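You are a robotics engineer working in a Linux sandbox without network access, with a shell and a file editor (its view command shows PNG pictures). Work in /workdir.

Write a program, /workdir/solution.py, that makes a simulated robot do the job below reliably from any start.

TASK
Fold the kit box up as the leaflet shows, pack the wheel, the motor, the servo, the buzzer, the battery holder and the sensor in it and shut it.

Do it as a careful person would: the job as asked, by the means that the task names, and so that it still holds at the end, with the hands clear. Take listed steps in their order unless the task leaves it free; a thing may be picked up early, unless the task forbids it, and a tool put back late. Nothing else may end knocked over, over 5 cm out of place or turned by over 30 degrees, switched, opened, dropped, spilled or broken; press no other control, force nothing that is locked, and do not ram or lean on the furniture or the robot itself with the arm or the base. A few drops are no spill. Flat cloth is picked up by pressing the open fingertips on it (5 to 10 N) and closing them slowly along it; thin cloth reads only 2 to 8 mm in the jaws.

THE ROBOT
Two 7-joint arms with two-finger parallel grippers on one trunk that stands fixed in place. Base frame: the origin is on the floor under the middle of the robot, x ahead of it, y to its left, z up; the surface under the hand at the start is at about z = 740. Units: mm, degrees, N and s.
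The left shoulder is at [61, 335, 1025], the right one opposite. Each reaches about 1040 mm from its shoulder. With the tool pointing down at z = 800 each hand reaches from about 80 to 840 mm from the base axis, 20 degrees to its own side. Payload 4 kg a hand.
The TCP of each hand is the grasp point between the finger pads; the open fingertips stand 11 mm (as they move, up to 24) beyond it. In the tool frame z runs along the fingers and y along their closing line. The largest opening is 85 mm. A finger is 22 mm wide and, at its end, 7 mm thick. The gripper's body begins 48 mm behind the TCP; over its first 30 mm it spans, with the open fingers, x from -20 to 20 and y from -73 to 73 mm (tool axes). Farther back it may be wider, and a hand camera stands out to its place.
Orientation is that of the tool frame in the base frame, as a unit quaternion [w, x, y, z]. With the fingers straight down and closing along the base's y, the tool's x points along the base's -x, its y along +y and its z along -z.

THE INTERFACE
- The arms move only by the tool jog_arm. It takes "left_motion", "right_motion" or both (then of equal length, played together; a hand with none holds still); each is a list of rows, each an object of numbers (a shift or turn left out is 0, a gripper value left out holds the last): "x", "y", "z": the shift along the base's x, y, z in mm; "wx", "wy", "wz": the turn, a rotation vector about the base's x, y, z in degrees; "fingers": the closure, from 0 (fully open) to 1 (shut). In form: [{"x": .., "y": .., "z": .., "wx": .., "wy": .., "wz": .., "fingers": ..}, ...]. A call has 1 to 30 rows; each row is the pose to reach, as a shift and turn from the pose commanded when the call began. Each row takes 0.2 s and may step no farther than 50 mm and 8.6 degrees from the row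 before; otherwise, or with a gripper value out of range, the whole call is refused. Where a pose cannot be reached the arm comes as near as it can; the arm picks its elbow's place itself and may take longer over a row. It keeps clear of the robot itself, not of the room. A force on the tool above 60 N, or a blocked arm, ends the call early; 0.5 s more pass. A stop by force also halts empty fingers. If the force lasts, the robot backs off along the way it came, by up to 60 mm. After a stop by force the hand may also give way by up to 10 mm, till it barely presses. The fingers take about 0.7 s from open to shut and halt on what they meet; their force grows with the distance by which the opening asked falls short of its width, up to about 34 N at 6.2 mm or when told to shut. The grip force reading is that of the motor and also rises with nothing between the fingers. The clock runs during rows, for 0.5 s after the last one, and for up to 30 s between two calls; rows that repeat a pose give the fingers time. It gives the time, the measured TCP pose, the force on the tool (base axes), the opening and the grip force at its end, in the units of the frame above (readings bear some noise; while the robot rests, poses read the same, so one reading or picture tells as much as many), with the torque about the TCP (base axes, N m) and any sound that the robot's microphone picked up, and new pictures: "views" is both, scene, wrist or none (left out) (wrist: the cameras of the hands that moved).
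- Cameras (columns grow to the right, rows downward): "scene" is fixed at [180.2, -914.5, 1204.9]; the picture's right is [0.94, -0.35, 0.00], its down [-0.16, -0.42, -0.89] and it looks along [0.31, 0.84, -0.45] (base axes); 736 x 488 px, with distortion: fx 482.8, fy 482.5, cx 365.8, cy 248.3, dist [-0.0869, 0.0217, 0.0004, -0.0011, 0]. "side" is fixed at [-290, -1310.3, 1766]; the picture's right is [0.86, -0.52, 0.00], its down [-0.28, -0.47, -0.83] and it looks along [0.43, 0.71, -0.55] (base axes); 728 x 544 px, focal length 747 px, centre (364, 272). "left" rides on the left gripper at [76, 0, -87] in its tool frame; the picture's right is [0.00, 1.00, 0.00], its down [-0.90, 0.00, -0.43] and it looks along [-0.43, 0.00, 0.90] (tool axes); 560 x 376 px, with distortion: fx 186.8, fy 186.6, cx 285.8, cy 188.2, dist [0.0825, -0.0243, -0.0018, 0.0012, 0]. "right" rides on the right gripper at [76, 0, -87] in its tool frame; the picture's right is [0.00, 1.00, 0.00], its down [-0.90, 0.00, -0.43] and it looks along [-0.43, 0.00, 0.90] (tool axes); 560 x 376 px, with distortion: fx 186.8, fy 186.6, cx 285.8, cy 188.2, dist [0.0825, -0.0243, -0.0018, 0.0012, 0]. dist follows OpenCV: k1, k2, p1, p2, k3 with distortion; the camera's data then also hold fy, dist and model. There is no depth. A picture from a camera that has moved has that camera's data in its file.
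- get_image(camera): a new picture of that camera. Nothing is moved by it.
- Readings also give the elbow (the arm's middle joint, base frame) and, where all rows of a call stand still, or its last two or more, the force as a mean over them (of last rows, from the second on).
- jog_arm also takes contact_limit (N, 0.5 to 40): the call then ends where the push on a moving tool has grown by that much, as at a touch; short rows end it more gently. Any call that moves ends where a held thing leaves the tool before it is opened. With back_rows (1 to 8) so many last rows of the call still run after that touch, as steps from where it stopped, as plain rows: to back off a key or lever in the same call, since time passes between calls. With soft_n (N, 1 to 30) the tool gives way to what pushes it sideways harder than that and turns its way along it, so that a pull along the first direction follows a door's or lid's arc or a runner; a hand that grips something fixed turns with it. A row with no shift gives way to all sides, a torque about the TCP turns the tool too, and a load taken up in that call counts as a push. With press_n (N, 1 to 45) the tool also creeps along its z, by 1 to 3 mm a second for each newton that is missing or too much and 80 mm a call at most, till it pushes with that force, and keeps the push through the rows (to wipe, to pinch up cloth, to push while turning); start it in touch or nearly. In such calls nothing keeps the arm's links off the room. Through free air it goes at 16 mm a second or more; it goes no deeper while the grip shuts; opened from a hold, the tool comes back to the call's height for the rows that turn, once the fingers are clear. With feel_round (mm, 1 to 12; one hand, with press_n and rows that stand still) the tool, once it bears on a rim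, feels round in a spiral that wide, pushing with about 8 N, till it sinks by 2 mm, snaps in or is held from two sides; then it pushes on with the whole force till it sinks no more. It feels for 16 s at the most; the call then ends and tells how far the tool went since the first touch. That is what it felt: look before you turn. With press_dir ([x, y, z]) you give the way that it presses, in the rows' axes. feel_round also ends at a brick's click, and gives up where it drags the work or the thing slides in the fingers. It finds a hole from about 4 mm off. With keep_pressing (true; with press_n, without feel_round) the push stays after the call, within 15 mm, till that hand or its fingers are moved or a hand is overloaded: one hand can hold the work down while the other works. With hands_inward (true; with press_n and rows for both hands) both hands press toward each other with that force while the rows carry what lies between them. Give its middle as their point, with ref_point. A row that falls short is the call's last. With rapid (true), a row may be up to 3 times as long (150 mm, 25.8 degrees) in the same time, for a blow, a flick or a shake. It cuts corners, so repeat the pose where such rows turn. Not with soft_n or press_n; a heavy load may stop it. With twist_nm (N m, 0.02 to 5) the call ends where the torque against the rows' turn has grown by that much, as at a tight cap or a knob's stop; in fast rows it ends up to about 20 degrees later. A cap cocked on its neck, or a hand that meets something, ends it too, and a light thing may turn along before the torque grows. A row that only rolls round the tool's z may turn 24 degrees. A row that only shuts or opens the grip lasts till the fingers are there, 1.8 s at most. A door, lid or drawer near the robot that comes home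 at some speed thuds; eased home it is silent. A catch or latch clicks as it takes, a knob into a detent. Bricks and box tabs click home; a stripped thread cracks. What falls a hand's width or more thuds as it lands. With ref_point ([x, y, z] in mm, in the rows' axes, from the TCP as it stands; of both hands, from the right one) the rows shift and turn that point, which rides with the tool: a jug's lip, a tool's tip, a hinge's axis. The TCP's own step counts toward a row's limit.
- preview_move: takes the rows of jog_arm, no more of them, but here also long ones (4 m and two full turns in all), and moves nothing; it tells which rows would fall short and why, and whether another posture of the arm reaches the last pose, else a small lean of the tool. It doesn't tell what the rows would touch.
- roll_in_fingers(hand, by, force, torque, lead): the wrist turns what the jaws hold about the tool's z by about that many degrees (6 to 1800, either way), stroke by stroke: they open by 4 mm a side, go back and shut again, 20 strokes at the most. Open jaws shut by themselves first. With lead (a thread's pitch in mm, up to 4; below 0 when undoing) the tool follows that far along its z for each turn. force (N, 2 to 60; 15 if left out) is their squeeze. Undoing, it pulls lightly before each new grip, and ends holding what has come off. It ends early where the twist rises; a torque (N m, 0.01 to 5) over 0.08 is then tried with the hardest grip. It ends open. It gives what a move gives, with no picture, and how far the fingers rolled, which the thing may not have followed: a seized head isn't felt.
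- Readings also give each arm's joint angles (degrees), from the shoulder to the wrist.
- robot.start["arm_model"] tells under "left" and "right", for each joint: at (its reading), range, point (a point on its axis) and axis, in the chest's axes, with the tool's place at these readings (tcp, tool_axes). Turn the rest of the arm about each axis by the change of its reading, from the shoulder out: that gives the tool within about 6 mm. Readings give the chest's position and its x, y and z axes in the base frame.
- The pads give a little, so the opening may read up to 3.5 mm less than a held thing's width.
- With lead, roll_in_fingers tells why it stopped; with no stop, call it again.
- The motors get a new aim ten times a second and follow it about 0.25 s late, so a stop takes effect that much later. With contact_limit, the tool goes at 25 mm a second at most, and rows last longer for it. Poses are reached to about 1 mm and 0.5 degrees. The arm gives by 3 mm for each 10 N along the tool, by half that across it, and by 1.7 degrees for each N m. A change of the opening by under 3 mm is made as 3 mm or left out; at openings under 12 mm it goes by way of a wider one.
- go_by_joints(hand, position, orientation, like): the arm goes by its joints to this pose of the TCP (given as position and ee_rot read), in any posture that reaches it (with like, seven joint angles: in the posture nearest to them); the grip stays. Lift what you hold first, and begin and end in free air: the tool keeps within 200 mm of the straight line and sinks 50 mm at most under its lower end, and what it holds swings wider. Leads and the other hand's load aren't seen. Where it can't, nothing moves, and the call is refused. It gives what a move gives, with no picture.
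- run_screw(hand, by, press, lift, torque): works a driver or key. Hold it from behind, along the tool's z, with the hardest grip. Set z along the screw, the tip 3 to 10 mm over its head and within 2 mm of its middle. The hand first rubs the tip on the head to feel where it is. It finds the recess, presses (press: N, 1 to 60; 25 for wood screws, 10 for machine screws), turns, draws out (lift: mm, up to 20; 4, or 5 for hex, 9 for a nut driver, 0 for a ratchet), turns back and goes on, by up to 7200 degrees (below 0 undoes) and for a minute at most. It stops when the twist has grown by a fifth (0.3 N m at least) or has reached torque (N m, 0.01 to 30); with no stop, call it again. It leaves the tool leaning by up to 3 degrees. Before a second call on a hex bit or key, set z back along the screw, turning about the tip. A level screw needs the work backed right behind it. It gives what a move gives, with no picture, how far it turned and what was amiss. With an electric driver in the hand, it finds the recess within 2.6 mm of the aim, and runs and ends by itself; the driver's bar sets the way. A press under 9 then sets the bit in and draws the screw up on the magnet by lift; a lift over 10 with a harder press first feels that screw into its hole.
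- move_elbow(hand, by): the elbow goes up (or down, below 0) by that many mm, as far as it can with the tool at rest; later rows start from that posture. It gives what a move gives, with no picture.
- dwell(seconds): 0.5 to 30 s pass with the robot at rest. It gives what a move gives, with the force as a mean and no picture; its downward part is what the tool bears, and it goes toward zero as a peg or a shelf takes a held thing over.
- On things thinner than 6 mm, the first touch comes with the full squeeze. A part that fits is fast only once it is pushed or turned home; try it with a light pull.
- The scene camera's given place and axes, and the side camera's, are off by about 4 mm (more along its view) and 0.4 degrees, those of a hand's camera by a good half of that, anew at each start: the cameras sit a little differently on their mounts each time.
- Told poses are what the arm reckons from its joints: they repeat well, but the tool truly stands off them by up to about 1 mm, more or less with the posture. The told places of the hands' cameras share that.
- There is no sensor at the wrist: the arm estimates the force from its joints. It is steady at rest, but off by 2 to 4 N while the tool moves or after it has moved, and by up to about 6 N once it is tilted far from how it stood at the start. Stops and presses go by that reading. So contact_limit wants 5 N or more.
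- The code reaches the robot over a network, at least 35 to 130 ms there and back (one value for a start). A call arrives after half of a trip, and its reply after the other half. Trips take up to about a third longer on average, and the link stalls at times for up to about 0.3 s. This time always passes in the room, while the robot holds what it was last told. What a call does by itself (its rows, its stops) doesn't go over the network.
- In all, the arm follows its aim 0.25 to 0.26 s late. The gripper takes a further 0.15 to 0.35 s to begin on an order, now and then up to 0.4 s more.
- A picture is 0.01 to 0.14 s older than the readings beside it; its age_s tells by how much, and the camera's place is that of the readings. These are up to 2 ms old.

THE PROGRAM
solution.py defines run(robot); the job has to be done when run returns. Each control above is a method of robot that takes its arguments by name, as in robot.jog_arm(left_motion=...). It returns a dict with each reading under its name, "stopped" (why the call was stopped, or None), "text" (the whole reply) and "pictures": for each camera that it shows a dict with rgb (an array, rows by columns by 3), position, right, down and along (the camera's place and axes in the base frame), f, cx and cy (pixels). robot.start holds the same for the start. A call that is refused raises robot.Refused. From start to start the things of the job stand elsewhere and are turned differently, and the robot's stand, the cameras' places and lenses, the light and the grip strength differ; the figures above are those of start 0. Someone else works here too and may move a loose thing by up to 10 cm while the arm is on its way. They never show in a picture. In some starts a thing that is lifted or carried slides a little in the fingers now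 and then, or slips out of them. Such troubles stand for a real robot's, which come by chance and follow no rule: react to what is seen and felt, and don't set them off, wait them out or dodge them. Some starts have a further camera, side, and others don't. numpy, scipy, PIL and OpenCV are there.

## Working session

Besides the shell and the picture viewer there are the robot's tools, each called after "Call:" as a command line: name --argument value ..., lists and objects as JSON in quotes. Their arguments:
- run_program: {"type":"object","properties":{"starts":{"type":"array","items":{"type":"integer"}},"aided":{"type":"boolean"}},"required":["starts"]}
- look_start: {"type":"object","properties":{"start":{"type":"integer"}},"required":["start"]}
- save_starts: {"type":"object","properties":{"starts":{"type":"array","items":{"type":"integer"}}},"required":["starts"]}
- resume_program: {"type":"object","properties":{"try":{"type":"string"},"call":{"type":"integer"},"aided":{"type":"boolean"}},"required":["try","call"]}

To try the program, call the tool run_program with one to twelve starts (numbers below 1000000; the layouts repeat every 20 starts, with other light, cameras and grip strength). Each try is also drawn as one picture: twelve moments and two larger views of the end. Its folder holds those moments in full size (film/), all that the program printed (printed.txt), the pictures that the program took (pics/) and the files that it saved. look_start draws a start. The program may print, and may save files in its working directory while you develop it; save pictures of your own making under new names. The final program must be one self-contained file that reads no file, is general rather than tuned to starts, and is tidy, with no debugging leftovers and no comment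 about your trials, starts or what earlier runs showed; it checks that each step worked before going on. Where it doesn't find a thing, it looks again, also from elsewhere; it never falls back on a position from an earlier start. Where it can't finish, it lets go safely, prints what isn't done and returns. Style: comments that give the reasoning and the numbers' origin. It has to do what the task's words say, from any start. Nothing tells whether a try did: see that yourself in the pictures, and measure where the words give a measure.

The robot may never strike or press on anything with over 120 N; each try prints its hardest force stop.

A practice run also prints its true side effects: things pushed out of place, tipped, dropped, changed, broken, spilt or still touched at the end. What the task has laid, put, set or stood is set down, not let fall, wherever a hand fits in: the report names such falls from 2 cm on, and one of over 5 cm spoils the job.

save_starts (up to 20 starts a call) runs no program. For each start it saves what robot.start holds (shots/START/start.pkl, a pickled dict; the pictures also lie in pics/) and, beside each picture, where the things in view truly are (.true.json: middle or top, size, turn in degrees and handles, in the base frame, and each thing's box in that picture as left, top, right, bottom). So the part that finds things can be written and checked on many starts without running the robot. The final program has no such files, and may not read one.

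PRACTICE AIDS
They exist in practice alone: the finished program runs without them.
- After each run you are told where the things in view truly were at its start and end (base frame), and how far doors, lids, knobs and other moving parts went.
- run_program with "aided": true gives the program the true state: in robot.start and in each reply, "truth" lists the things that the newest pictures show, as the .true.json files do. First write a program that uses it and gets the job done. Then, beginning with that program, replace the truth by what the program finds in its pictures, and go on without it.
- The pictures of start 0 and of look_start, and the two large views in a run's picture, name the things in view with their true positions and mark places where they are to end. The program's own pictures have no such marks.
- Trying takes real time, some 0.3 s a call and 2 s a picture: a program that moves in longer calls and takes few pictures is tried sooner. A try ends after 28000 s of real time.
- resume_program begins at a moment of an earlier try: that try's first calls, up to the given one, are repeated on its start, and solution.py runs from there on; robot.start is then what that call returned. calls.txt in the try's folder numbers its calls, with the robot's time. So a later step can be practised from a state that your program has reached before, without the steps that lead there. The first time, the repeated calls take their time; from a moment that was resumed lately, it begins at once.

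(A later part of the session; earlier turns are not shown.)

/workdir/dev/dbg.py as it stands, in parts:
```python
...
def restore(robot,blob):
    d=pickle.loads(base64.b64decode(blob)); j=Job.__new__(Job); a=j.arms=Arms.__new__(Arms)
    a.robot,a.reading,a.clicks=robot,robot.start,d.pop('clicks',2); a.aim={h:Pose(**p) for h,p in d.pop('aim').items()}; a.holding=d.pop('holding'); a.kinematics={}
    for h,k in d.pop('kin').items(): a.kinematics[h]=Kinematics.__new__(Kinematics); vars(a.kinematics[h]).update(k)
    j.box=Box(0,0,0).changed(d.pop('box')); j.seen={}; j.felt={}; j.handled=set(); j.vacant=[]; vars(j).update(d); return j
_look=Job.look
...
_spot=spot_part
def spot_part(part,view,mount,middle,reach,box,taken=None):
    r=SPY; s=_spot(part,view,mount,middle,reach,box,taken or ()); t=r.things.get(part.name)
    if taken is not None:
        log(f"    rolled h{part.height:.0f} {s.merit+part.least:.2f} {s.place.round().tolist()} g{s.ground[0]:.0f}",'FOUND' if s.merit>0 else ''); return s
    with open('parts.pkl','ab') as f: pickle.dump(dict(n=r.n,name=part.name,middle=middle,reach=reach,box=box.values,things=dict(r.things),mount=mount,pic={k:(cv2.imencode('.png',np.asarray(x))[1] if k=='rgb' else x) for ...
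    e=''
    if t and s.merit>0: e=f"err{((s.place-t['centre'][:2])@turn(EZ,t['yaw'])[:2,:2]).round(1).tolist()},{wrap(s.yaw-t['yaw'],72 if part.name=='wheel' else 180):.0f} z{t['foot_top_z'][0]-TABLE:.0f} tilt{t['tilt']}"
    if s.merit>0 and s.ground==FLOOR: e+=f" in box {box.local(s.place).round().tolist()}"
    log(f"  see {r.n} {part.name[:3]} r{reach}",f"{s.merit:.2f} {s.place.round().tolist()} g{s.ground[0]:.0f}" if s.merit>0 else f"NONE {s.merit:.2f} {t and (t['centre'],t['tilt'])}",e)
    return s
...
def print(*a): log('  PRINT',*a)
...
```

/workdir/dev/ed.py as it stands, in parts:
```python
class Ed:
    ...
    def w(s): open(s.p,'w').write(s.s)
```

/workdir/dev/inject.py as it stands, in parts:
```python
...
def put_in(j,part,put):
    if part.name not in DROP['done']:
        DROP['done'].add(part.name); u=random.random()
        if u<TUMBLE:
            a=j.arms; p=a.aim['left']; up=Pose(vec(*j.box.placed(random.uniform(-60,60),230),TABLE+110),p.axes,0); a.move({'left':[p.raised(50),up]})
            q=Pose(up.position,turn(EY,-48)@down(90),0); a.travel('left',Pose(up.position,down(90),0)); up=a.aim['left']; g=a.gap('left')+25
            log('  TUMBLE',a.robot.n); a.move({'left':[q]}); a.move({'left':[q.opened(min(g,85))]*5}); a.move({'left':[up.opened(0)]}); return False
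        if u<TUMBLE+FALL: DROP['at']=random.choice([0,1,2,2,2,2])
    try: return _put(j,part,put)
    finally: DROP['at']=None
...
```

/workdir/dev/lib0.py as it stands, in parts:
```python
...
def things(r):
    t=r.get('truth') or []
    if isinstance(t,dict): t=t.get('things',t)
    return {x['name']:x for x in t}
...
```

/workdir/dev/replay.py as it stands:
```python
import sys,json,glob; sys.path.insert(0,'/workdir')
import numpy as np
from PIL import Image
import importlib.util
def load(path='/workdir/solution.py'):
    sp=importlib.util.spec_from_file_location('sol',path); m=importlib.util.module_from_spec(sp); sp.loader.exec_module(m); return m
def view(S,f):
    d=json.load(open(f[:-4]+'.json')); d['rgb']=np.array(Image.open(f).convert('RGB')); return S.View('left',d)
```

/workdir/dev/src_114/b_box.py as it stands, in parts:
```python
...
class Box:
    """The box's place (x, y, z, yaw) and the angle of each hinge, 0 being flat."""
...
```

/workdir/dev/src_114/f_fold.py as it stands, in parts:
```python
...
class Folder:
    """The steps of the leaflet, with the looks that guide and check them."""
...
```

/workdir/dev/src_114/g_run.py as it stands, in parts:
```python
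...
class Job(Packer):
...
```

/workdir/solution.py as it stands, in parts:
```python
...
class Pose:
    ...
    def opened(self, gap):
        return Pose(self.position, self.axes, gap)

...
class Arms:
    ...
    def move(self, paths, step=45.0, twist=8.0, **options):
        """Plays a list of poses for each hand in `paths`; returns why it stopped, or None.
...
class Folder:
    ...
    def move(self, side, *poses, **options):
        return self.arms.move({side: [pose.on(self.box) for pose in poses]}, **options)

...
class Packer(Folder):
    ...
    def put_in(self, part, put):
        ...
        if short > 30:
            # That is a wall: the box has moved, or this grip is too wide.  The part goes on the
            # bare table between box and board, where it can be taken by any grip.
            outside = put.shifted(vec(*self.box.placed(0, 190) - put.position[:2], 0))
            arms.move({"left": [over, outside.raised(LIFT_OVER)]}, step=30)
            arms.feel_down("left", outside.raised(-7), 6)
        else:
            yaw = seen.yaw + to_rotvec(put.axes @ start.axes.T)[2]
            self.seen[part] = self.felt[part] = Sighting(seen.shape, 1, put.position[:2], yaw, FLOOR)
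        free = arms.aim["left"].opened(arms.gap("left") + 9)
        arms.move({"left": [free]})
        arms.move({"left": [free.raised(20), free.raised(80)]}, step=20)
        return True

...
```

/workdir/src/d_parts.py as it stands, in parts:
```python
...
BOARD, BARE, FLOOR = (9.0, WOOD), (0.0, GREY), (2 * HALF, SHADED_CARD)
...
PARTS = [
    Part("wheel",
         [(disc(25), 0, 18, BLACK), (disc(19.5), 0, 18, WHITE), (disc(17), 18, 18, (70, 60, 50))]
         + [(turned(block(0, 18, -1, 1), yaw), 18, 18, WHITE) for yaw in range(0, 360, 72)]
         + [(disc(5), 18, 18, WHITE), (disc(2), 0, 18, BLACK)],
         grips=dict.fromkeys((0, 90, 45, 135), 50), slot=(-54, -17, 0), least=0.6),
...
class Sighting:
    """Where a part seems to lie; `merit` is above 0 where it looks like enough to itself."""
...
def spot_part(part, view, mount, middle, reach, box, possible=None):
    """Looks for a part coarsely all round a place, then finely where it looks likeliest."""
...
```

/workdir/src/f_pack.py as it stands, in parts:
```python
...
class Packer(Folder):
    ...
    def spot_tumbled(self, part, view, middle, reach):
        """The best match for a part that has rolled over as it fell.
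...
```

```bash
cd /workdir && python3 - <<'E'
import sys; sys.path.insert(0,'dev')
from ed import Ed
e=Ed('f_pack')
e.r("""            self.seen[part] = self.felt[part] = Sighting(seen.shape, 1, put.position[:2], yaw, FLOOR)
""","""            self.felt[part] = Sighting(seen.shape, 1, put.position[:2], yaw, FLOOR)
            self.seen[part] = self.felt[part]
""")
e.w()
s=open('dev/dbg.py').read()
s=s.replace("j.handled=set(); j.vacant=[]","j.handled={}; j.vacant=[]; j.balked=[]")
s=s.replace("""def spot_part(part,view,mount,middle,reach,box,taken=None):
    r=SPY; s=_spot(part,view,mount,middle,reach,box,taken or ()); t=r.things.get(part.name)
    if taken is not None:""","""def spot_part(part,view,mount,middle,reach,box,possible=None):
    r=SPY; s=_spot(part,view,mount,middle,reach,box,possible); t=r.things.get(part.name)
    if possible is not None:""")
open('dev/dbg.py','w').write(s)
s=open('dev/inject.py').read()
s=s.replace("a.move({'left':[up.opened(0)]}); return False","a.move({'left':[up.opened(0)]}); j.seen.pop(part); j.felt.pop(part,None); return False")
open('dev/inject.py','w').write(s)
E
cat src/d_parts.py; cat src/g_run.py; ./mk src/[a-z]_*.py; awk 'length>100' solution.py; ls runs/114_start18404; cat runs/114_start18404/printed.txt; ls runs/114_start18404/pics | tail -40
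```

```text
# ---------------------------------------------------------------------------- seeing the parts

BLACK, WHITE, STEEL = (45, 45, 45), (205, 205, 200), (140, 142, 145)
YELLOW, BLUE, PURPLE, RED = (205, 160, 25), (35, 55, 115), (85, 45, 120), (170, 45, 40)
LILAC, WOOD, GREY, SHADED_CARD = (160, 140, 175), (170, 130, 80), (130, 132, 122), (105, 75, 45)
# What a part may lie on: its height above the table, and its colour.
BOARD, BARE, FLOOR = (9.0, WOOD), (0.0, GREY), (2 * HALF, SHADED_CARD)


def block(x0, x1, y0, y1):
    return np.array([(x0, y0), (x1, y0), (x1, y1), (x0, y1)], float)


def disc(radius, x=0.0, y=0.0, step=15):
    angles = np.arange(0, 360, step)
    return vec(x, y) + radius * np.stack([cos(angles), sin(angles)], 1)


class Part:
    """A part as upright prisms (outline, foot, top, colour), measured on rectified pictures.

    Its x runs along its long side.  `grips` gives its width between the jaws for each turn of the
    hand against it, the best first.  `slot` is its place and turn in the box frame.
    `least` lies half way between its own score in a picture and that of other things.
    """

    def __init__(self, name, prisms, grips, slot, least):
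        self.name, self.prisms, self.grips, self.slot, self.least = name, prisms, grips, slot, least
        self.height = max(top for _, _, top, _ in prisms)
        self.outline = np.vstack([outline for outline, *_ in prisms])

    def rolled(self, angle):
        """The part as a fall may leave it: rolled about its x by a multiple of 90 degrees."""
        solids = [np.array([(*corner, z) for corner in outline for z in (foot, top)])
                  @ turn(EX, angle).T.round() for outline, foot, top, _ in self.prisms]
        low, high = np.vstack(solids).min(0), np.vstack(solids).max(0)
        solids = [np.float32(solid - vec(0, (low[1] + high[1]) / 2, low[2])) for solid in solids]
        prisms = [(cv2.convexHull(solid[:, :2].copy())[:, 0], solid[:, 2].min(), solid[:, 2].max(),
                   prism[3]) for solid, prism in zip(solids, self.prisms)]
        grips = {grip: np.ptp(turned(np.vstack(solids)[:, :2], -grip)[:, 1])
                 for grip in (self.grips if angle == 180 else (0, 90))}
        # Its other sides are plainer, so that other things score up to 0.65.
        return Part(self.name, prisms, grips, self.slot, least=0.66)

    def drawn(self, yaw, ground, cell, eye):
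        """A picture in the plane of the part's top, and a weight that spans it and 6 mm more.

        The eye's place counts from the middle of the part's foot.
        """
        fine, half = 4, int(48 / cell)
        image = np.full(((2 * half + 1) * fine,) * 2 + (3,), ground, np.uint8)
        covered = np.zeros(image.shape[:2], np.uint8)
        layers = []
        for outline, foot, top, colour in self.prisms:
            corners = turned(outline, yaw)
            layers += [(z, corners, [c * (1 if z == top else 0.65) for c in colour])
                       for z in np.linspace(top, foot, 1 + int((top - foot) / 2))]
        for z, corners, colour in sorted(layers, key=lambda layer: layer[0]):
            corners = corners + (eye[:2] - corners) * (self.height - z) / (eye[2] - z)
            corners = np.round((corners / cell + half + 0.5) * fine - 0.5).astype(np.int32)
            cv2.fillPoly(image, [corners], colour)
            cv2.fillPoly(covered, [corners], 1)
        outside, inside = (cv2.distanceTransform(mask, cv2.DIST_L2, 3) * cell / fine
                           for mask in (1 - covered, covered))
        # Shadows and neighbours spoil the rim, so the part's own markings count for more.
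        weight = 0.45 * (outside < 6) + 0.55 * (inside > 2)
        image, weight = (cv2.resize(a.astype(np.float32), (2 * half + 1,) * 2,
                                    interpolation=cv2.INTER_AREA) for a in (image, weight))
        return tones(cv2.GaussianBlur(image, (0, 0), 0.7)), weight / weight.sum()


# In the order in which the task names them.  The slots leave 4 mm to spare round each part and
# the fingers beside it, and room for the lid's wings and flap along the walls.  The back row is
# filled first, so that no part is carried over another.
PARTS = [
    Part("wheel",
         [(disc(25), 0, 18, BLACK), (disc(19.5), 0, 18, WHITE), (disc(17), 18, 18, (70, 60, 50))]
         + [(turned(block(0, 18, -1, 1), yaw), 18, 18, WHITE) for yaw in range(0, 360, 72)]
         + [(disc(5), 18, 18, WHITE), (disc(2), 0, 18, BLACK)],
         grips=dict.fromkeys((0, 90, 45, 135), 50), slot=(-54, -17, 0), least=0.6),
    Part("motor",
         [(block(24, 29, -9, 9), 2, 17, BLACK), (block(7, 25, -10, 10), 1, 18, STEEL),
          (block(-30, 7, -11, 11), 0, 19, YELLOW), (disc(2.7, -19), 19, 23, WHITE)],
         grips={0: 22, 90: 60}, slot=(5, -38, 90), least=0.65),
    Part("servo",
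         [(block(-16.5, 0.5, 19, 21), 2, 18, WHITE), (block(-27, 27, 5.5, 8), 0, 19, BLACK),
          (block(-20, 20, -21, 15), 0, 20, BLACK), (block(-15, 15, -15, -1), 20, 20, PURPLE),
          (block(-13, 13, -10.5, -5.5), 20, 20, LILAC)],
         grips={0: 42, 90: 54}, slot=(51, -25, 0), least=0.6),
    Part("buzzer",
         [(block(-22, 22, -3.5, 3.5), 0, 2, WHITE), (disc(15), 0, 18, WHITE),
          (disc(2.5), 18, 18, BLACK)],
         grips=dict.fromkeys((0, 45, 135, 90), 30), slot=(-41, 43, 90), least=0.65),
    Part("battery holder",
         [(block(-31, 31, -17, 17), 0, 17, BLACK), (block(-22, 5, -7.5, -2.5), 17, 17, STEEL),
          (block(17, 26, 5.5, 10), 17, 18, RED)],
         grips={0: 34, 90: 62}, slot=(12, 36, 90), least=0.55),
    Part("sensor",
         [(block(-24, 24, -11, 11), 0, 5, BLUE)]
         + [prism for x in (-13, 13)
            for prism in ((disc(8, x), 5, 18, STEEL), (disc(6.5, x), 18, 18, BLACK))],
         grips={0: 22, 90: 48}, slot=(58, 31, 0), least=0.5),
]


def tones(rgb):
    """Lightness and two hues on a log scale, where exposure and colour cast are mere offsets.

    The hues weigh more, as shade changes them less.
    """
    return np.log(rgb + 30) @ np.float32([[0.33, 1.8, -1.8], [0.33, 0, 3.6], [0.33, -1.8, -1.8]])


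def correlation(image, pattern, weight):
    """The weighted, normalised correlation of a pattern with each place of an image."""
    def summed(values, kernel):
        return cv2.filter2D(values, -1, kernel, borderType=cv2.BORDER_REPLICATE)
    pattern = pattern - (pattern * weight[..., None]).sum((0, 1))
    contrast = (pattern ** 2 * weight[..., None]).sum()
    product = sum(summed(image[..., k], pattern[..., k] * weight) for k in range(3))
    spread = summed((image ** 2).sum(2), weight) - (summed(image, weight) ** 2).sum(2)
    # A faint likeness, as of a stain or a shadow, is to count for little.
    return product / np.sqrt(contrast * np.maximum(spread, 0.5 * contrast))


class Sighting:
    """Where a part seems to lie; `merit` is above 0 where it looks like enough to itself."""

    def __init__(self, part, score, place, yaw, ground):
        self.merit, self.place, self.yaw, self.ground = score - part.least, place, yaw, ground
        self.shape, self.outline = part, place + turned(part.outline, yaw)


def match_part(part, view, mount, middle, reach, cell, yaws, ground, possible, count=1):
    """The best matches within `reach` of a place, in the view rectified at the part's top.

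    If given, `possible` tells for an array of places where the part can be at all.
    """
    z, cells = TABLE + ground[0] + part.height, int((reach + 48) / cell)
    steps = cell * np.arange(-cells, cells + 1)
    x, y = np.meshgrid(middle[0] + steps, middle[1] + steps)
    pixels = view.project(np.stack([x, y, np.full(x.shape, z)], -1), mount)
    image = tones(sample(view.rgb, pixels))
    eye = view.mounted(mount)[0] - vec(*middle, TABLE + ground[0])
    scores = np.array([correlation(image, *part.drawn(yaw, ground[1], cell, eye)) for yaw in yaws])
    within = view.holds(pixels, 12) & ~view.shows_hand(pixels)
    # What shows nearer than x = 200 is the robot's own stand, beyond the table's edge.
    within &= (np.hypot(x - middle[0], y - middle[1]) <= reach) & (x > 200)
    if possible:
        within &= possible(np.stack([x, y], -1))
    best, found = np.where(within, scores.max(0), -1), []
    for _ in range(count):
        at = np.unravel_index(best.argmax(), best.shape)
        yaw = yaws[scores[:, at[0], at[1]].argmax()]
        found.append(Sighting(part, best[at], vec(x[at], y[at]), yaw, ground))
        best[np.hypot(x - x[at], y - y[at]) < 25] = -1
    return found


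def spot_part(part, view, mount, middle, reach, box, possible=None):
    """Looks for a part coarsely all round a place, then finely where it looks likeliest."""
    def grounds(place):
        return [FLOOR] if (abs(box.local(place)) < 90).all() else [BOARD, BARE]

    def matches(place, reach, cell, yaws, count=1):
        found = [seen for ground in grounds(place) for seen in
                 match_part(part, view, mount, place, reach, cell, yaws, ground, possible, count)]
        return sorted(found, key=lambda seen: -seen.merit)[:count]
    # The ends of most parts look alike from afar, so both ways round are tried again.
    steps = np.r_[-15:16:5, 165:196:5]
    seen = max((matches(seen.place, 16, 1.2, seen.yaw + steps)[0]
                for seen in matches(middle, reach, 2.5, range(0, 360, 15), 3)),
               key=lambda seen: seen.merit)
    return match_part(part, view, mount, seen.place, 2, 0.7, seen.yaw + np.arange(-3, 4),
                      seen.ground, possible)[0]
# ---------------------------------------------------------------------------- the job


class Job(Packer):
    def steps(self):
        """Yields each step's name, what does it, and what tells whether it has worked.

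        The angles looked for are those to which the creases spring back.
        """
        def seen_from(side, goal):
            return lambda: self.folded([self.overview(side)], goal)

        def seen_in_profile(goal):
            return lambda: self.folded([self.view_from("left", 0, 150, 170, 0)], goal)
        sides = {1: "far", -1: "near"}
        yield "finding the box", self.find, lambda: self.room is not None
        yield ("finding the box with the left camera", self.aim_left_camera,
               lambda: self.look([self.arms.view("left")]) > TRUE_FIT)
        yield "making room", self.make_room, lambda: self.lies_at("right", *self.room)
        for s, name in sides.items():
            yield (f"the {name} side", partial(self.fold_side, s),
                   seen_from("right", {("side", s): 86}))
        for e, end, side in ((-1, "back", "right"), (1, "front", "left")):
            for s, name in sides.items():
                yield (f"the {name} {end} ear", partial(self.turn_ear_in, s, e),
                       seen_from(side, {("ear", s, e): 90}))
        yield "the front wall", self.raise_front, seen_in_profile({"front": 48})
        yield "creasing its top", self.crease_roll, seen_in_profile({"front": 30, "top": 53})
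        yield "rolling and locking it", self.roll_front, self.front_locked
        yield "the back wall and lid", self.raise_back, self.lid_stands
        yield "moving the box", self.shift_box, lambda: self.lies_at("left", *self.wing_room())
        for s, name in sides.items():
            yield (f"the lid's {name} wing", partial(self.fold_wing, s),
                   partial(self.wing_is_square, s))
        yield ("the lid's flap", self.turn_flap,
               lambda: self.folded([self.view_from("right", 0, -240, 280, 0)], {"flap": 60}))
        for part in PARTS:
            yield (f"packing the {part.name}", partial(self.pack, part),
                   partial(self.lies_packed, part))
        yield ("keeping all six parts in", self.pack_strays,
               lambda: all(map(self.lies_packed, PARTS)))
        yield "shutting the lid", self.shut_lid, self.is_shut

    def free_hands(self):
        """The working hand goes first, so that the box is still held as it draws back."""
        for side in sorted(HANDS, key=lambda side: side in self.arms.holding):
            with suppress(Mishap):
                self.arms.free(side)
            with suppress(Mishap):
                self.arms.lift(side, max(TABLE + 150 - self.arms.aim[side].position[2], 0))

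    def do(self, name, action, check):
        for _ in range(TRIES):
            try:
                action()
            except Mishap as mishap:
                print("Freeing the hands:", mishap)
                self.free_hands()
            with suppress(Mishap):
                if check():
                    return
                print(f"Not yet right: {name}.")
                # The next try takes a new hold, and so begins with a new look.
                self.release()
        raise GiveUp(f"it hasn't worked in {TRIES} tries")


def run(robot):
    job = Job(robot)
    steps = list(job.steps())
    for index, (name, action, check) in enumerate(steps):
        try:
            job.do(name, action, check)
        except GiveUp as reason:
            job.free_hands()
            print(f"Stopped at {name}: {reason}.")
            print("Not done:", "; ".join(step[0] for step in steps[index:]))
            return
    print("The box is folded, packed and shut.")
calls.txt
film
film.png
pics
printed.txt
solution.py
The buzzer isn't where it was seen.
The buzzer has slipped out of the fingers.
The buzzer isn't where it was seen.
Freeing the hands: stopped (left hand): the force on the tool passed its limit at 128 N (the readings are from after the stop); the commanded pose is now the measured one
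Not yet right: packing the buzzer.
Freeing the hands: stopped (left hand): the force on the tool passed its limit at 65 N (the readings are from after the stop); the commanded pose is now the measured one
Not yet right: packing the buzzer.
Freeing the hands: stopped (left hand): the force on the tool passed its limit at 60 N (the readings are from after the stop); the commanded pose is now the measured one
Not yet right: packing the buzzer.
Stopped at packing the buzzer: it hasn't worked in 3 tries.
Not done: packing the buzzer; packing the battery holder; packing the sensor; keeping all six parts in; shutting the lid
288_right.json
288_right.png
301_right.json
301_right.png
315_right.json
315_right.png
328_right.json
328_right.png
342_right.json
342_right.png
350_left.json
350_left.png
359_right.json
359_right.png
374_right.json
374_right.png
383_left.json
383_left.png
387_left.json
387_left.png
402_left.json
402_left.png
406_left.json
406_left.png
421_left.json
421_left.png
425_left.json
425_left.png
440_left.json
440_left.png
444_left.json
444_left.png
447_left.json
447_left.png
460_left.json
460_left.png
464_left.json
464_left.png
467_left.json
467_left.png
```

```bash
cd /workdir && cat src/e_arm.py; diff dev/src_114/f_pack.py src/f_pack.py | head -150
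```

```text
# ---------------------------------------------------------------------------- the hands

OPEN = 85.0  # the widest opening
PAD = 11.0  # half a finger's width


class Mishap(Exception):
    """A move was refused or ended by a force; with freed hands, the step may be tried again."""


class Pose:
    """The TCP's place, the tool's axes and the opening of the fingers."""

    def __init__(self, position, axes, gap):
        self.position, self.axes, self.gap = position, axes, gap

    def shifted(self, shift):
        return Pose(self.position + shift, self.axes, self.gap)

    def raised(self, height):
        return self.shifted(height * EZ)

    def backed(self, way):
        return self.shifted(-way * self.axes[:, 2])

    def opened(self, gap):
        return Pose(self.position, self.axes, gap)

    def on(self, box):
        """This pose of the box frame, in the base frame."""
        return Pose(box.origin + box.axes @ self.position, box.axes @ self.axes, self.gap)


def tip_depth(gap):
    """How far the fingertips stand beyond the TCP: they swing on 57 mm links as they close."""
    return 24.2 - 57.15 * (cos(5.8) - np.sqrt(1 - (gap / 2 / 57.15 - sin(5.8)) ** 2))


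def tips(point, axes, gap=0.0, x=0.0, y=0.0):
    """The pose that puts the spot (x, y) of the plane of the fingertips at a point."""
    return Pose(point - axes @ vec(x, y, tip_depth(gap)), axes, gap)


def down(azimuth, tilt=0.0):
    """Tool axes pointing down, the camera towards `azimuth`, then tilted to point towards +Y."""
    return turn(EX, tilt) @ turn(EZ, azimuth) @ np.diag([1.0, -1, -1])


def axes_from(y, z):
    return np.column_stack([np.cross(y, z), y, z])


class Kinematics:
    """An arm's joints, from the model that the robot gives at the start."""

    def __init__(self, start, side):
        model = start["arm_model"][side]
        chest, origin = np.array(start["chest axes"]).T, vec(*start["chest position"])
        self.zero, self.limits = vec(*model["at"]), np.array(model["range"], float)
        self.points = np.array(model["point"]) @ chest.T + origin
        self.axes = unit(np.array(model["axis"]) @ chest.T)
        self.tcp = chest @ model["tcp"] + origin
        self.tool = Rotation.from_matrix(chest @ np.array(model["tool_axes"]).T).as_matrix()

    def forward(self, joints):
        """The TCP's place and axes, and a point on each joint's axis with that axis."""
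        r, t, points, axes = np.eye(3), np.zeros(3), [], []
        for point, axis, angle in zip(self.points, self.axes, joints - self.zero):
            points.append(r @ point + t)
            axes.append(r @ axis)
            step = turn(axis, angle)
            r, t = r @ step, t + r @ (point - step @ point)
        return r @ self.tcp + t, r @ self.tool, np.array(points), np.array(axes)

    def posture(self, pose):
        """Joints for a pose with the elbow up, and how many degrees they keep from their ends."""
        joints = vec(30, 40, 0, 90, 0, 50, 0)
        for count in range(80):
            position, tool, points, axes = self.forward(joints)
            # 300 mm, about a link's length, counts as much as a radian.
            miss = np.r_[(pose.position - position) / 300,
                         np.radians(to_rotvec(pose.axes @ tool.T))]
            slope = np.vstack([np.cross(axes, position - points).T / 300, axes.T])
            inverse = slope.T @ np.linalg.inv(slope @ slope.T + 1e-4 * np.eye(6))
            elbow_up = -0.3 * np.radians(joints[2]) * np.eye(7)[2] * (count < 60)
            step = inverse @ miss + (np.eye(7) - inverse @ slope) @ elbow_up
            joints = wrap(joints + np.degrees(step) * min(1, 0.3 / (abs(step).max() + 1e-9)))
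            if abs(step).max() < 1e-4:
                break
        room = min((joints - self.limits[:, 0]).min(), (self.limits[:, 1] - joints).min())
        return joints, room if np.linalg.norm(miss) < 0.01 else -180.0


class Arms:
    """Moves both hands through poses of the base frame, and keeps their newest readings."""

    def __init__(self, robot):
        self.robot, self.reading, self.clicks = robot, robot.start, 0
        self.kinematics = {side: Kinematics(robot.start, side) for side in HANDS}
        self.aim = {side: self.pose(side) for side in HANDS}
        self.holding = {}  # the force of each hand that holds the box down

    def pose(self, side):
        w, x, y, z = self.reading[side + "_ee_rot"]
        return Pose(vec(*self.reading[side + "_position"]),
                    Rotation.from_quat([x, y, z, w]).as_matrix(), self.gap(side))

    def gap(self, side):
        return float(self.reading[side + "_finger_gap"])

    def force(self, side):
        return vec(*self.reading[side + "_ft_force"])

    def call(self, control, **arguments):
        try:
            self.reading = control(**arguments)
        except self.robot.Refused as refusal:
            raise Mishap(str(refusal)) from refusal
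        self.clicks += str(self.reading.get("heard")).count("click")

    def take_stock(self, side):
        """Rows count from the robot's own aim, which stops and presses shift: start afresh."""
        self.aim[side] = self.pose(side).opened(self.aim[side].gap)

    def move(self, paths, step=45.0, twist=8.0, **options):
        """Plays a list of poses for each hand in `paths`; returns why it stopped, or None.

        A row takes 0.2 s, so `step` and `twist` set the speed; the robot allows 50 and 8.6.
        """
        rows = {side: [] for side in paths}
        for goals in zip(*paths.values()):
            starts = [(rows[side] or [self.aim[side]])[-1] for side in paths]
            legs = [(b.position - a.position, to_rotvec(b.axes @ a.axes.T))
                    for a, b in zip(starts, goals)]
            count = 1 + int(max(max(np.linalg.norm(shift) / step, np.linalg.norm(spin) / twist)
                                for shift, spin in legs))
            for side, a, b, (shift, spin) in zip(paths, starts, goals, legs):
                rows[side] += [Pose(a.position + shift * k, from_rotvec(spin * k) @ a.axes, b.gap)
                               for k in np.arange(1, count + 1) / count]
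        while any(rows.values()):
            stopped = self.jog({side: rows[side][:30] for side in rows}, options)
            if stopped and "contact_limit" in options:
                return stopped
            if stopped and "held thing left" in stopped:
                # A panel that slides off the fingers reads as a lost load: go on from that row.
                done = int(re.search(r"row (\d+)", stopped).group(1)) - 1
                return self.move({side: rows[side][done:] for side in rows}, step, twist, **options)
            if stopped:
                raise Mishap(stopped)
            rows = {side: rows[side][30:] for side in rows}
        return None

    def jog(self, batch, options):
        motions = {}
        for side, poses in batch.items():
            aim = self.aim[side]
            motions[side + "_motion"] = [dict(zip(
                ("x", "y", "z", "wx", "wy", "wz", "fingers"),
                map(float, (*(p.position - aim.position), *to_rotvec(p.axes @ aim.axes.T),
                            np.clip(1 - p.gap / OPEN, 0, 1))))) for p in poses]
        self.call(self.robot.jog_arm, **motions, **options)
        for side, poses in batch.items():
            self.aim[side] = poses[-1]
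            short = any(key.startswith(side + " hand out of reach") for key in self.reading)
            if self.reading["stopped"] or short:
                self.take_stock(side)
        return self.reading["stopped"]

    def travel(self, side, pose):
        """Goes through free air by the joints, so that each step begins in a known posture."""
        joints, _ = self.kinematics[side].posture(pose)
        x, y, z, w = map(float, Rotation.from_matrix(pose.axes).as_quat())
        self.call(self.robot.go_by_joints, hand=side, position=pose.position.tolist(),
                  orientation=[w, x, y, z], like=joints.tolist())
        self.take_stock(side)
        if self.reading["stopped"]:
            raise Mishap(self.reading["stopped"])
        self.move({side: [pose]})

    def wait(self, seconds):
        self.call(self.robot.dwell, seconds=seconds)

    def hold(self, side, force, sideways=(0, 0, 0)):
        """Presses straight down with the fingers, from just above, and keeps pressing."""
        press = dict(press_n=force, keep_pressing=True, press_dir=[0, 0, -1])
        self.holding[side] = force
        self.move({side: [self.aim[side]] * 6}, **press)
        self.ease(side, sideways)

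    def ease(self, side, sideways):
        """A tilted tool gives sideways as it presses; shifts it till only `sideways` is felt."""
        press = dict(press_n=self.holding[side], keep_pressing=True, press_dir=[0, 0, -1])
        for _ in range(2):
            # The arm gives about 0.55 mm a newton; a little less keeps this from overshooting.
            shift = 0.45 * (self.force(side) - sideways) * vec(1, 1, 0)
            self.move({side: [self.aim[side].shifted(shift)] * 3}, **press)

    def slide(self, goals):
        """Presses lightly on the card, from just above, draws it along to the goals and lifts off.

        The pads hold better than the table does; under a hard press the card would judder.
        """
        press = dict(press_n=12, press_dir=[0, 0, -1])
        self.move({side: [self.aim[side]] * 8 for side in goals}, keep_pressing=True, **press)
        self.move({side: [goal] * 2 for side, goal in goals.items()}, step=8, twist=1.5, **press)
        self.move({side: [goal.raised(12), goal.raised(30)] for side, goal in goals.items()})
        for side in goals:
            self.take_stock(side)

    def let_go(self, side, height):
        """Lifts a holding hand, undoing the sideways shift as the load falls: else it drags."""
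        spring = 0.6 * self.holding.pop(side)  # how far the arm has given, at 0.6 mm a newton
        aim = self.aim[side]
        shift = (self.pose(side).position - aim.position) * vec(1, 1, 0)
        self.move({side: [aim.raised(spring / 2).shifted(shift * 0.25),
                          aim.raised(spring).shifted(shift * 0.75),
                          aim.raised(spring + 8).shifted(shift)]})
        self.take_stock(side)
        if height:
            self.lift(side, height)

    def lift(self, side, height):
        self.move({side: [self.aim[side].raised(height)]})

    def feel_down(self, side, pose, limit):
        """Lowers the hand to a pose or a touch; returns how far above the pose it ends."""
        self.move({side: [pose]}, step=4, contact_limit=limit)
        return self.pose(side).position[2] - pose.position[2]

    def holds_part(self, side):
        """No part is thinner than 17 mm, of which 3.5 may not show; no wall is over 10."""
        return self.aim[side].gap == 0 and self.gap(side) > 13

    def free(self, side):
        """Sets down what the hand holds, opens it a little and draws it back along the fingers."""
        if side in self.holding:
            self.let_go(side, 0)
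        self.take_stock(side)
        if self.holds_part(side):
            self.feel_down(side, self.aim[side].raised(-100), 6)
        loose = self.aim[side].opened(min(self.gap(side) + 12, OPEN))
        self.move({side: [loose]})
        self.move({side: [loose.backed(80)]}, step=15)

    def view(self, camera):
        return View(camera, self.robot.get_image(camera=camera)["pictures"][camera])


39c39
<         self.handled = set()  # the parts that the fingers have gone down for
---
>         self.handled = {}  # where the fingers have first gone down for each part
40a41
>         self.balked = []  # places and grips that have failed, so that another grip is tried there
47a49,71
>     def view_of_box(self):
>         return self.view_of(self.box.placed(0, -35), 90, 150)
> 
>     def spot_tumbled(self, part, view, middle, reach):
>         """The best match for a part that has rolled over as it fell.
> 
>         Its plain sides are like bits of other parts, and like patches of light beyond the table's
>         edge.  So it is sought only along the way it was carried, and no nearer to the room's wall.
>         """
>         start = self.handled[part]
>         way = self.box.placed(0, 0) - start
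>         taken = [seen.place for seen in self.seen.values()] + self.vacant
> 
>         def possible(places):
>             nearest = start + np.clip((places - start) @ way / (way @ way), 0, 1)[..., None] * way
>             # 130 mm take in the box's corners; two parts lie 22 mm apart at the least.
>             return np.all([np.linalg.norm(places - nearest, axis=-1) < 130,
>                            places[..., 1] < start[1] + 30,
>                            *(np.linalg.norm(places - place, axis=-1) > 22 for place in taken)], 0)
>         return max((spot_part(part.rolled(angle), view, self.mounts["left"], middle, reach,
>                               self.box, possible) for angle in (90, 180, 270)),
>                    key=lambda seen: seen.merit)
> 
50,56c74,77
<         seek = partial(spot_part, view=view, mount=self.mounts["left"], middle=middle, reach=reach,
<                        box=self.box)
<         found, last = [seek(part)], self.seen.pop(part, None)
<         if part in self.handled and found[0].merit < 0.15:
<             # It may have tumbled.  Its plain sides are like bits of the others, so skip those.
<             taken = [seen.place for seen in self.seen.values()] + self.vacant
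<             found += [seek(part.rolled(angle), taken=taken) for angle in (90, 180, 270)]
---
>         last = self.seen.pop(part, None)
>         found = [spot_part(part, view, self.mounts["left"], middle, reach, self.box)]
>         if last and part in self.handled and found[0].merit < 0.15:
>             found.append(self.spot_tumbled(part, view, last.place, 20))
65c86
<         old, view = self.box, self.view_of(self.box.placed(0, -35), 90, 150)
---
>         old, view = self.box, self.view_of_box()
68c89
<             view = self.view_of(self.box.placed(0, -35), 90, 150)
---
>             view = self.view_of_box()
84a106
>         views = []
87c109
<                 view = self.view_of(vec(x, y), azimuth, 220)
---
>                 views.append((self.view_of(vec(x, y), azimuth, 220), vec(x, y), 280))
89c111,119
<                     self.spot(other, view, vec(x, y), 280)
---
>                     self.spot(other, *views[-1])
>         if part in self.felt:
>             self.seen.setdefault(part, self.felt[part])
>         if part in self.handled and part not in self.seen:
>             views.append((self.view_of_box(), self.box.placed(0, 0), 100))
>             seen = max((self.spot_tumbled(part, *view) for view in views),
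>                        key=lambda seen: seen.merit)
>             if seen.merit > 0:
>                 self.seen[part] = seen
91,93c121
<             if part not in self.felt:
<                 raise GiveUp(f"the {part.name} isn't to be seen")
<             self.seen[part] = self.felt[part]
---
>             raise GiveUp(f"the {part.name} isn't to be seen")
161,171c189,199
<     def pick_up(self, part, balked):
<         """Returns the pose to set the part down in, or None if it isn't in the fingers.
< 
<         `balked` lists the places and grips that have failed, so that another grip is tried there.
<         """
<         def best_grip():
<             place, grips = self.seen[part].place, self.seen[part].shape.grips
<             return max(grips, key=lambda grip: min(self.grip_room(part, grip)[0], 3) - 8 * sum(
<                 grip == old and np.linalg.norm(place - there) < 8 for there, old in balked))
<         arms, before = self.arms, self.seen[part]
<         take, _ = self.hand_poses(part, best_grip())
---
>     def best_grip(self, part):
>         """The grip with room for the fingers, and preferably one that hasn't failed there."""
>         seen = self.seen[part]
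>         failed = [grip for place, grip in self.balked if np.linalg.norm(seen.place - place) < 8]
>         return max(seen.shape.grips,
>                    key=lambda grip: min(self.grip_room(part, grip)[0], 3) - 8 * failed.count(grip))
> 
>     def pick_up(self, part):
>         """Returns the pose to set the part down in, or None if it isn't in the fingers."""
>         arms, before, grip = self.arms, self.seen[part], self.best_grip(part)
>         take, _ = self.hand_poses(part, grip)
175c203,208
<         arms.travel("left", take.opened(OPEN).raised(above))
---
>         try:
>             arms.travel("left", take.opened(OPEN).raised(above))
>         except Mishap:
>             # Something is in the way: the next try looks anew, and comes with the hand turned.
>             self.balked.append((self.seen.pop(part).place, grip))
>             raise
185c218
<         grip = best_grip()
---
>         grip = self.best_grip(part)
189c222
<         self.handled.add(part)
---
>         self.handled.setdefault(part, self.seen[part].place)
202c235
<         balked.append((self.seen[part].place, grip))
---
>         self.balked.append((self.seen[part].place, grip))
212a246,247
>         seen = self.seen.pop(part)
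>         self.felt.pop(part, None)
232,233c267,269
<             yaw = self.seen[part].yaw + to_rotvec(put.axes @ start.axes.T)[2]
<             self.felt[part] = Sighting(self.seen[part].shape, 1, put.position[:2], yaw, FLOOR)
---
>             yaw = seen.yaw + to_rotvec(put.axes @ start.axes.T)[2]
>             self.felt[part] = Sighting(seen.shape, 1, put.position[:2], yaw, FLOOR)
>             self.seen[part] = self.felt[part]
257d292
<         balked = []
262c297
<             put = self.pick_up(part, balked)
---
>             put = self.pick_up(part)
264d298
<                 self.felt.pop(part, None)
```

```bash
cd /workdir && cat runs/114_start18404/calls.txt | sed -n '436,480p' | cut -c1-150; python3 - <<'E'
from PIL import Image
ims=[Image.open(f'runs/114_start18404/pics/{n}_left.png').convert('RGB') for n in (440,444,447,460,464,467)]
W,H=ims[0].size
o=Image.new('RGB',(W*3,H*2))
for i,m in enumerate(ims): o.paste(m,((i%3)*W,(i//3)*H))
o.save('v/a.png')
E
```

```text
436 1043.2 s jog_arm
437 1044.0 s jog_arm
438 1044.8 s jog_arm
439 1045.6 s jog_arm
440 1047.4 s jog_arm
441 1048.2 s jog_arm
442 1049.6 s jog_arm
443 1050.4 s jog_arm
444 1051.2 s jog_arm
```

View /workdir/v/a.png

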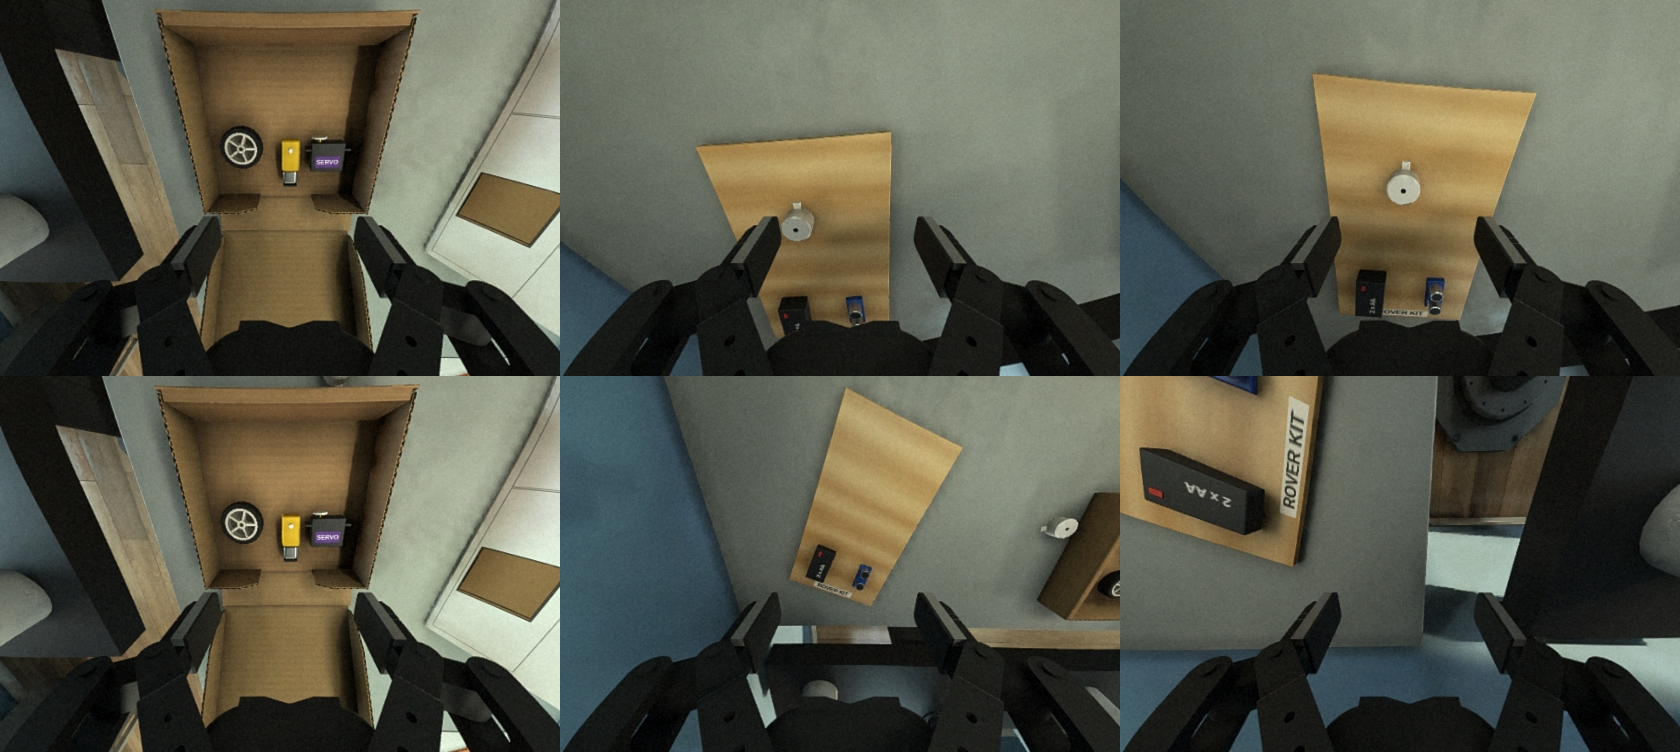

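```bash
cd /workdir && cat > /tmp/r1.py <<'E'
import sys; sys.path.insert(0,'/workdir/dev')
from replay import *
S=load()
import inspect
print(inspect.getsource(S.Folder.__init__))
box=S.Box(459,-197,0)
v=view(S,'runs/114_start18404/pics/464_left.png')
j=S.Job.__new__(S.Job); j.box=box; j.mounts={'left':np.zeros(6)}; j.seen={}; j.vacant=[]
b=S.PARTS[3]; j.handled={b:np.array([560.,250.])}
try:
    s=S.spot_part(b,v,j.mounts['left'],np.array([515.,260.]),280,box); print('upright',s.merit,s.place,s.ground)
    s=j.spot_tumbled(b,v,np.array([515.,260.]),280); print('tumbled',s.merit,s.place,s.ground,s.shape.height)
except Exception as e:
    import traceback; traceback.print_exc()
E
python3 /tmp/r1.py; ./mkd
```

```text
    def __init__(self, robot):
        self.arms = Arms(robot)
        self.mounts = dict.fromkeys(HANDS, np.zeros(6))
        self.box = None
        self.first_x = None  # where the blank lay: beyond that, the leaflet may stand
        self.room = None  # where the blank is to be folded

upright -0.13122511 [293.7 392. ] (0.0, (130, 132, 122))
tumbled -0.041071773 [429.5 231.3] (9.0, (170, 130, 80)) 30.0
```

Call:
run_program --starts '[18404]'

```text
start 18404: the program ran to its end; ended at 1119 s after 486 calls; force stops 0; side effects: none; picture: runs/115_start18404/film.png
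truly, at the start (base frame, mm): kit box middle [517.0, -138.0, 741.0], turned 178.0 degrees; wheel middle [622.0, 240.0, 758.0], turned -112.0 degrees; kit box inside top [517.0, -139.0, 743.0], turned 178.0 degrees; motor middle [536.0, 271.0, 760.0], turned -20.0 degrees; servo middle [507.0, 198.0, 759.0], turned -25.0 degrees; buzzer middle [591.0, 162.0, 758.0], turned -27.0 degrees; battery holder middle [446.0, 307.0, 758.0], turned -24.0 degrees; sensor middle [417.0, 232.0, 758.0], turned -19.0 degrees; goods board middle [513.0, 237.0, 744.0], turned -112.0 degrees; kit box right side middle [394.0, -134.0, 741.0], turned to 0.0 degrees (shut 90.0, open 0.0); kit box right front ear middle [398.0, -17.0, 741.0], turned to -0.0 degrees (shut 90.0, open 0.0); kit box front wall middle [521.0, -19.0, 741.0], turned to -0.0 degrees (shut 90.0, open 0.0); kit box wall top middle [522.0, 10.0, 741.0], turned to -0.0 degrees (shut 90.0, open 0.0); kit box inner wall middle [523.0, 40.0, 741.0], turned to -0.0 degrees (shut 90.0, open 0.0); kit box right back ear middle [391.0, -252.0, 741.0], turned to 0.0 degrees (shut 90.0, open 0.0); kit box back wall middle [514.0, -256.0, 741.0], turned to -0.0 degrees (shut 90.0, open 0.0)
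truly, at the end (base frame, mm): kit box middle [461.0, -196.0, 741.0], turned -180.0 degrees; wheel middle [407.0, -216.0, 752.0], turned 144.0 degrees; kit box inside top [461.0, -197.0, 743.0], turned -180.0 degrees; motor middle [466.0, -233.0, 754.0], turned -89.0 degrees; servo middle [512.0, -221.0, 753.0], turned 1.0 degrees; buzzer middle [419.0, -153.0, 752.0], turned -88.0 degrees; battery holder middle [473.0, -159.0, 752.0], turned -89.0 degrees; sensor middle [519.0, -164.0, 752.0], turned 0.0 degrees; kit box right lid wing middle [369.0, -200.0, 773.0], turned to 90.2 degrees (shut 90.0, open 0.0); kit box right side middle [364.0, -196.0, 768.0], turned to 89.7 degrees (shut 90.0, open 0.0); kit box lid middle [461.0, -203.0, 794.0], turned to 93.0 degrees (shut 90.0, open 0.0); kit box right back ear middle [394.0, -285.0, 768.0], turned to 89.5 degrees (shut 90.0, open 0.0); kit box right front ear middle [393.0, -108.0, 768.0], turned to 89.6 degrees (shut 90.0, open 0.0); kit box wall top middle [460.0, -107.0, 794.0], turned to 94.1 degrees (shut 90.0, open 0.0); kit box back wall middle [461.0, -288.0, 768.0], turned to 87.6 degrees (shut 90.0, open 0.0); kit box lid flap middle [460.0, -116.0, 770.0], turned to 86.7 degrees (shut 90.0, open 0.0)
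truly, parts that move: kit box right side turns from 90 (shut) to 0 (open) degrees: 0 at the start, 0 to 147.8 on the way, 89.7 at the end; kit box right front ear turns from 90 (shut) to 0 (open) degrees: -0 at the start, -31.8 to 156.4 on the way, 89.6 at the end; kit box front wall turns from 90 (shut) to 0 (open) degrees: -0 at the start, -0 to 90.5 on the way, 89.5 at the end; kit box wall top turns from 90 (shut) to 0 (open) degrees: -0 at the start, -0.2 to 98.1 on the way, 94.1 at the end; kit box inner wall turns from 90 (shut) to 0 (open) degrees: -0 at the start, -0.9 to 109.1 on the way, 85.1 at the end; kit box right back ear turns from 90 (shut) to 0 (open) degrees: 0 at the start, -31.8 to 156.3 on the way, 89.5 at the end; kit box back wall turns from 90 (shut) to 0 (open) degrees: -0 at the start, -0 to 90.5 on the way, 87.6 at the end; kit box left back ear turns from 90 (shut) to 0 (open) degrees: 0 at the start, -42 to 155.9 on the way, 89.5 at the end
```

```bash
cd /workdir && sed -n '/pack-bat/,$p' runs/115_start18404/log.txt | cut -c1-170 | grep -v "^  look" | head -90
```

```text
# pack-bat call 327 t=714 real 501
  see 336 whe r280 0.23 [621.0, 240.0] g9 
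  see 336 mot r280 0.28 [537.0, 271.0] g9 
  see 336 ser r280 0.29 [506.0, 198.0] g9 
  see 336 buz r280 0.22 [591.0, 160.0] g9 
  see 336 bat r280 0.29 [446.0, 306.0] g9 
  see 336 sen r280 0.33 [415.0, 231.0] g9 
  see 339 whe r120 0.22 [621.0, 239.0] g9 
  gap 343 49.9
  STOP 348 stopped in row 22 (left hand): the force on the tool changed by as much as was asked; the commanded pose now l
  see 354 whe r100 0.22 [406.0, -218.0] g3  in box [-53.0, -19.0]
# pack-whe call 354 t=804 real 575
  see 357 mot r120 0.28 [537.0, 270.0] g9 
  gap 361 22.0
  see 372 mot r100 0.29 [464.0, -235.0] g3  in box [5.0, -38.0]
# pack-ser call 372 t=854 real 597
  see 375 ser r120 0.35 [506.0, 198.0] g9 
  gap 379 41.9
  STOP 384 stopped in row 22 (left hand): the force on the tool changed by as much as was asked; the commanded pose now l
  see 390 ser r100 0.19 [510.0, -222.0] g3  in box [51.0, -25.0]
# pack-mot call 390 t=900 real 619
  see 393 buz r120 0.29 [590.0, 161.0] g9 
  gap 397 30.1
  STOP 402 stopped in row 22 (left hand): the force on the tool changed by as much as was asked; the commanded pose now l
  see 408 buz r100 0.28 [418.0, -156.0] g3  in box [-41.0, 42.0]
# pack-buz call 408 t=948 real 641
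  see 411 bat r120 0.36 [446.0, 306.0] g9 
  gap 415 34.1
  STOP 420 stopped in row 22 (left hand): the force on the tool changed by as much as was asked; the commanded pose now l
  short 420 8.0 limit 6
  see 426 bat r100 0.31 [471.0, -161.0] g3  in box [12.0, 36.0]
# pack-sen call 426 t=998 real 664
  see 429 sen r120 0.41 [415.0, 232.0] g9 
  gap 433 22.0
  STOP 438 stopped in row 22 (left hand): the force on the tool changed by as much as was asked; the commanded pose now l
  see 444 sen r100 0.21 [518.0, -166.0] g3  in box [59.0, 31.0]
# all call 444 t=1043 real 685
  see 447 whe r100 0.23 [406.0, -217.0] g3  in box [-53.0, -19.0]
  see 447 mot r100 0.29 [464.0, -235.0] g3  in box [5.0, -38.0]
  see 447 ser r100 0.19 [510.0, -222.0] g3  in box [51.0, -25.0]
  see 447 buz r100 0.27 [418.0, -155.0] g3  in box [-41.0, 43.0]
  see 447 bat r100 0.20 [471.0, -161.0] g3  in box [12.0, 36.0]
  see 447 sen r100 0.22 [518.0, -166.0] g3  in box [59.0, 31.0]
# shut call 447 t=1047 real 694
  STOP 474 stopped in row 1 (right hand): the held thing left the tool; the commanded pose is now the measured one
  outline 486 [('side', 1)] 1.00 {'back': -1, 'lid': -1, 'flap': -1}
  outline 486 ['back', 'lid'] 1.00 {'back': -1, 'lid': -1, 'flap': -1}
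# finished 486 1119.1 729
```

```bash
cd /workdir && head -3 runs/114_start18404/calls.txt; sed -n '405,444p' runs/114_start18404/calls.txt | tr '\n' ';'; ls runs/114_start18404/pics/*.png | wc -l; grep -c get_image runs/114_start18404/calls.txt; cat runs/114_start18404/pics/460_left.json | head -c 900; tail -3 runs/115_start18404/calls.txt
```

```text
1 0.1 s get_image
2 12.1 s go_by_joints
3 12.9 s jog_arm
405 935.9 s jog_arm;406 936.8 s jog_arm;407 937.5 s jog_arm;408 939.3 s jog_arm;409 949.4 s go_by_joints;410 951.0 s jog_arm;411 951.1 s get_image;412 964.8 s go_by_joints;413 965.6 s jog_arm;414 965.7 s get_image;415 992.7 s go_by_joints;416 993.5 s jog_arm;417 993.6 s get_image;418 1014.6 s go_by_joints;419 1015.4 s jog_arm;420 1017.2 s jog_arm;421 1018.0 s jog_arm;422 1019.2 s jog_arm;423 1021.2 s jog_arm;424 1022.0 s jog_arm;425 1026.6 s go_by_joints;426 1028.1 s jog_arm;427 1029.9 s jog_arm;428 1030.7 s jog_arm;429 1031.9 s jog_arm;430 1033.8 s jog_arm;431 1034.6 s jog_arm;432 1037.2 s go_by_joints;433 1039.3 s jog_arm;434 1041.2 s jog_arm;435 1042.0 s jog_arm;436 1043.2 s jog_arm;437 1044.0 s jog_arm;438 1044.8 s jog_arm;439 1045.6 s jog_arm;440 1047.4 s jog_arm;441 1048.2 s jog_arm;442 1049.6 s jog_arm;443 1050.4 s jog_arm;444 1051.2 s jog_arm;51
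47
{"position": [459.2, -156.2, 987.9], "right": [1.0, -0.001, -0.0008], "down": [-0.0006, -0.8996, 0.4366], "along": [-0.0011, -0.4366, -0.8996], "f": 186.8, "cx": 285.8, "cy": 188.2, "fy": 186.6, "dist": [0.0825, -0.0243, -0.0018, 0.0012, 0], "model": "radial", "age_s": 0.08}484 1118.2 s go_by_joints
485 1119.1 s jog_arm
486 1119.2 s get_image
```

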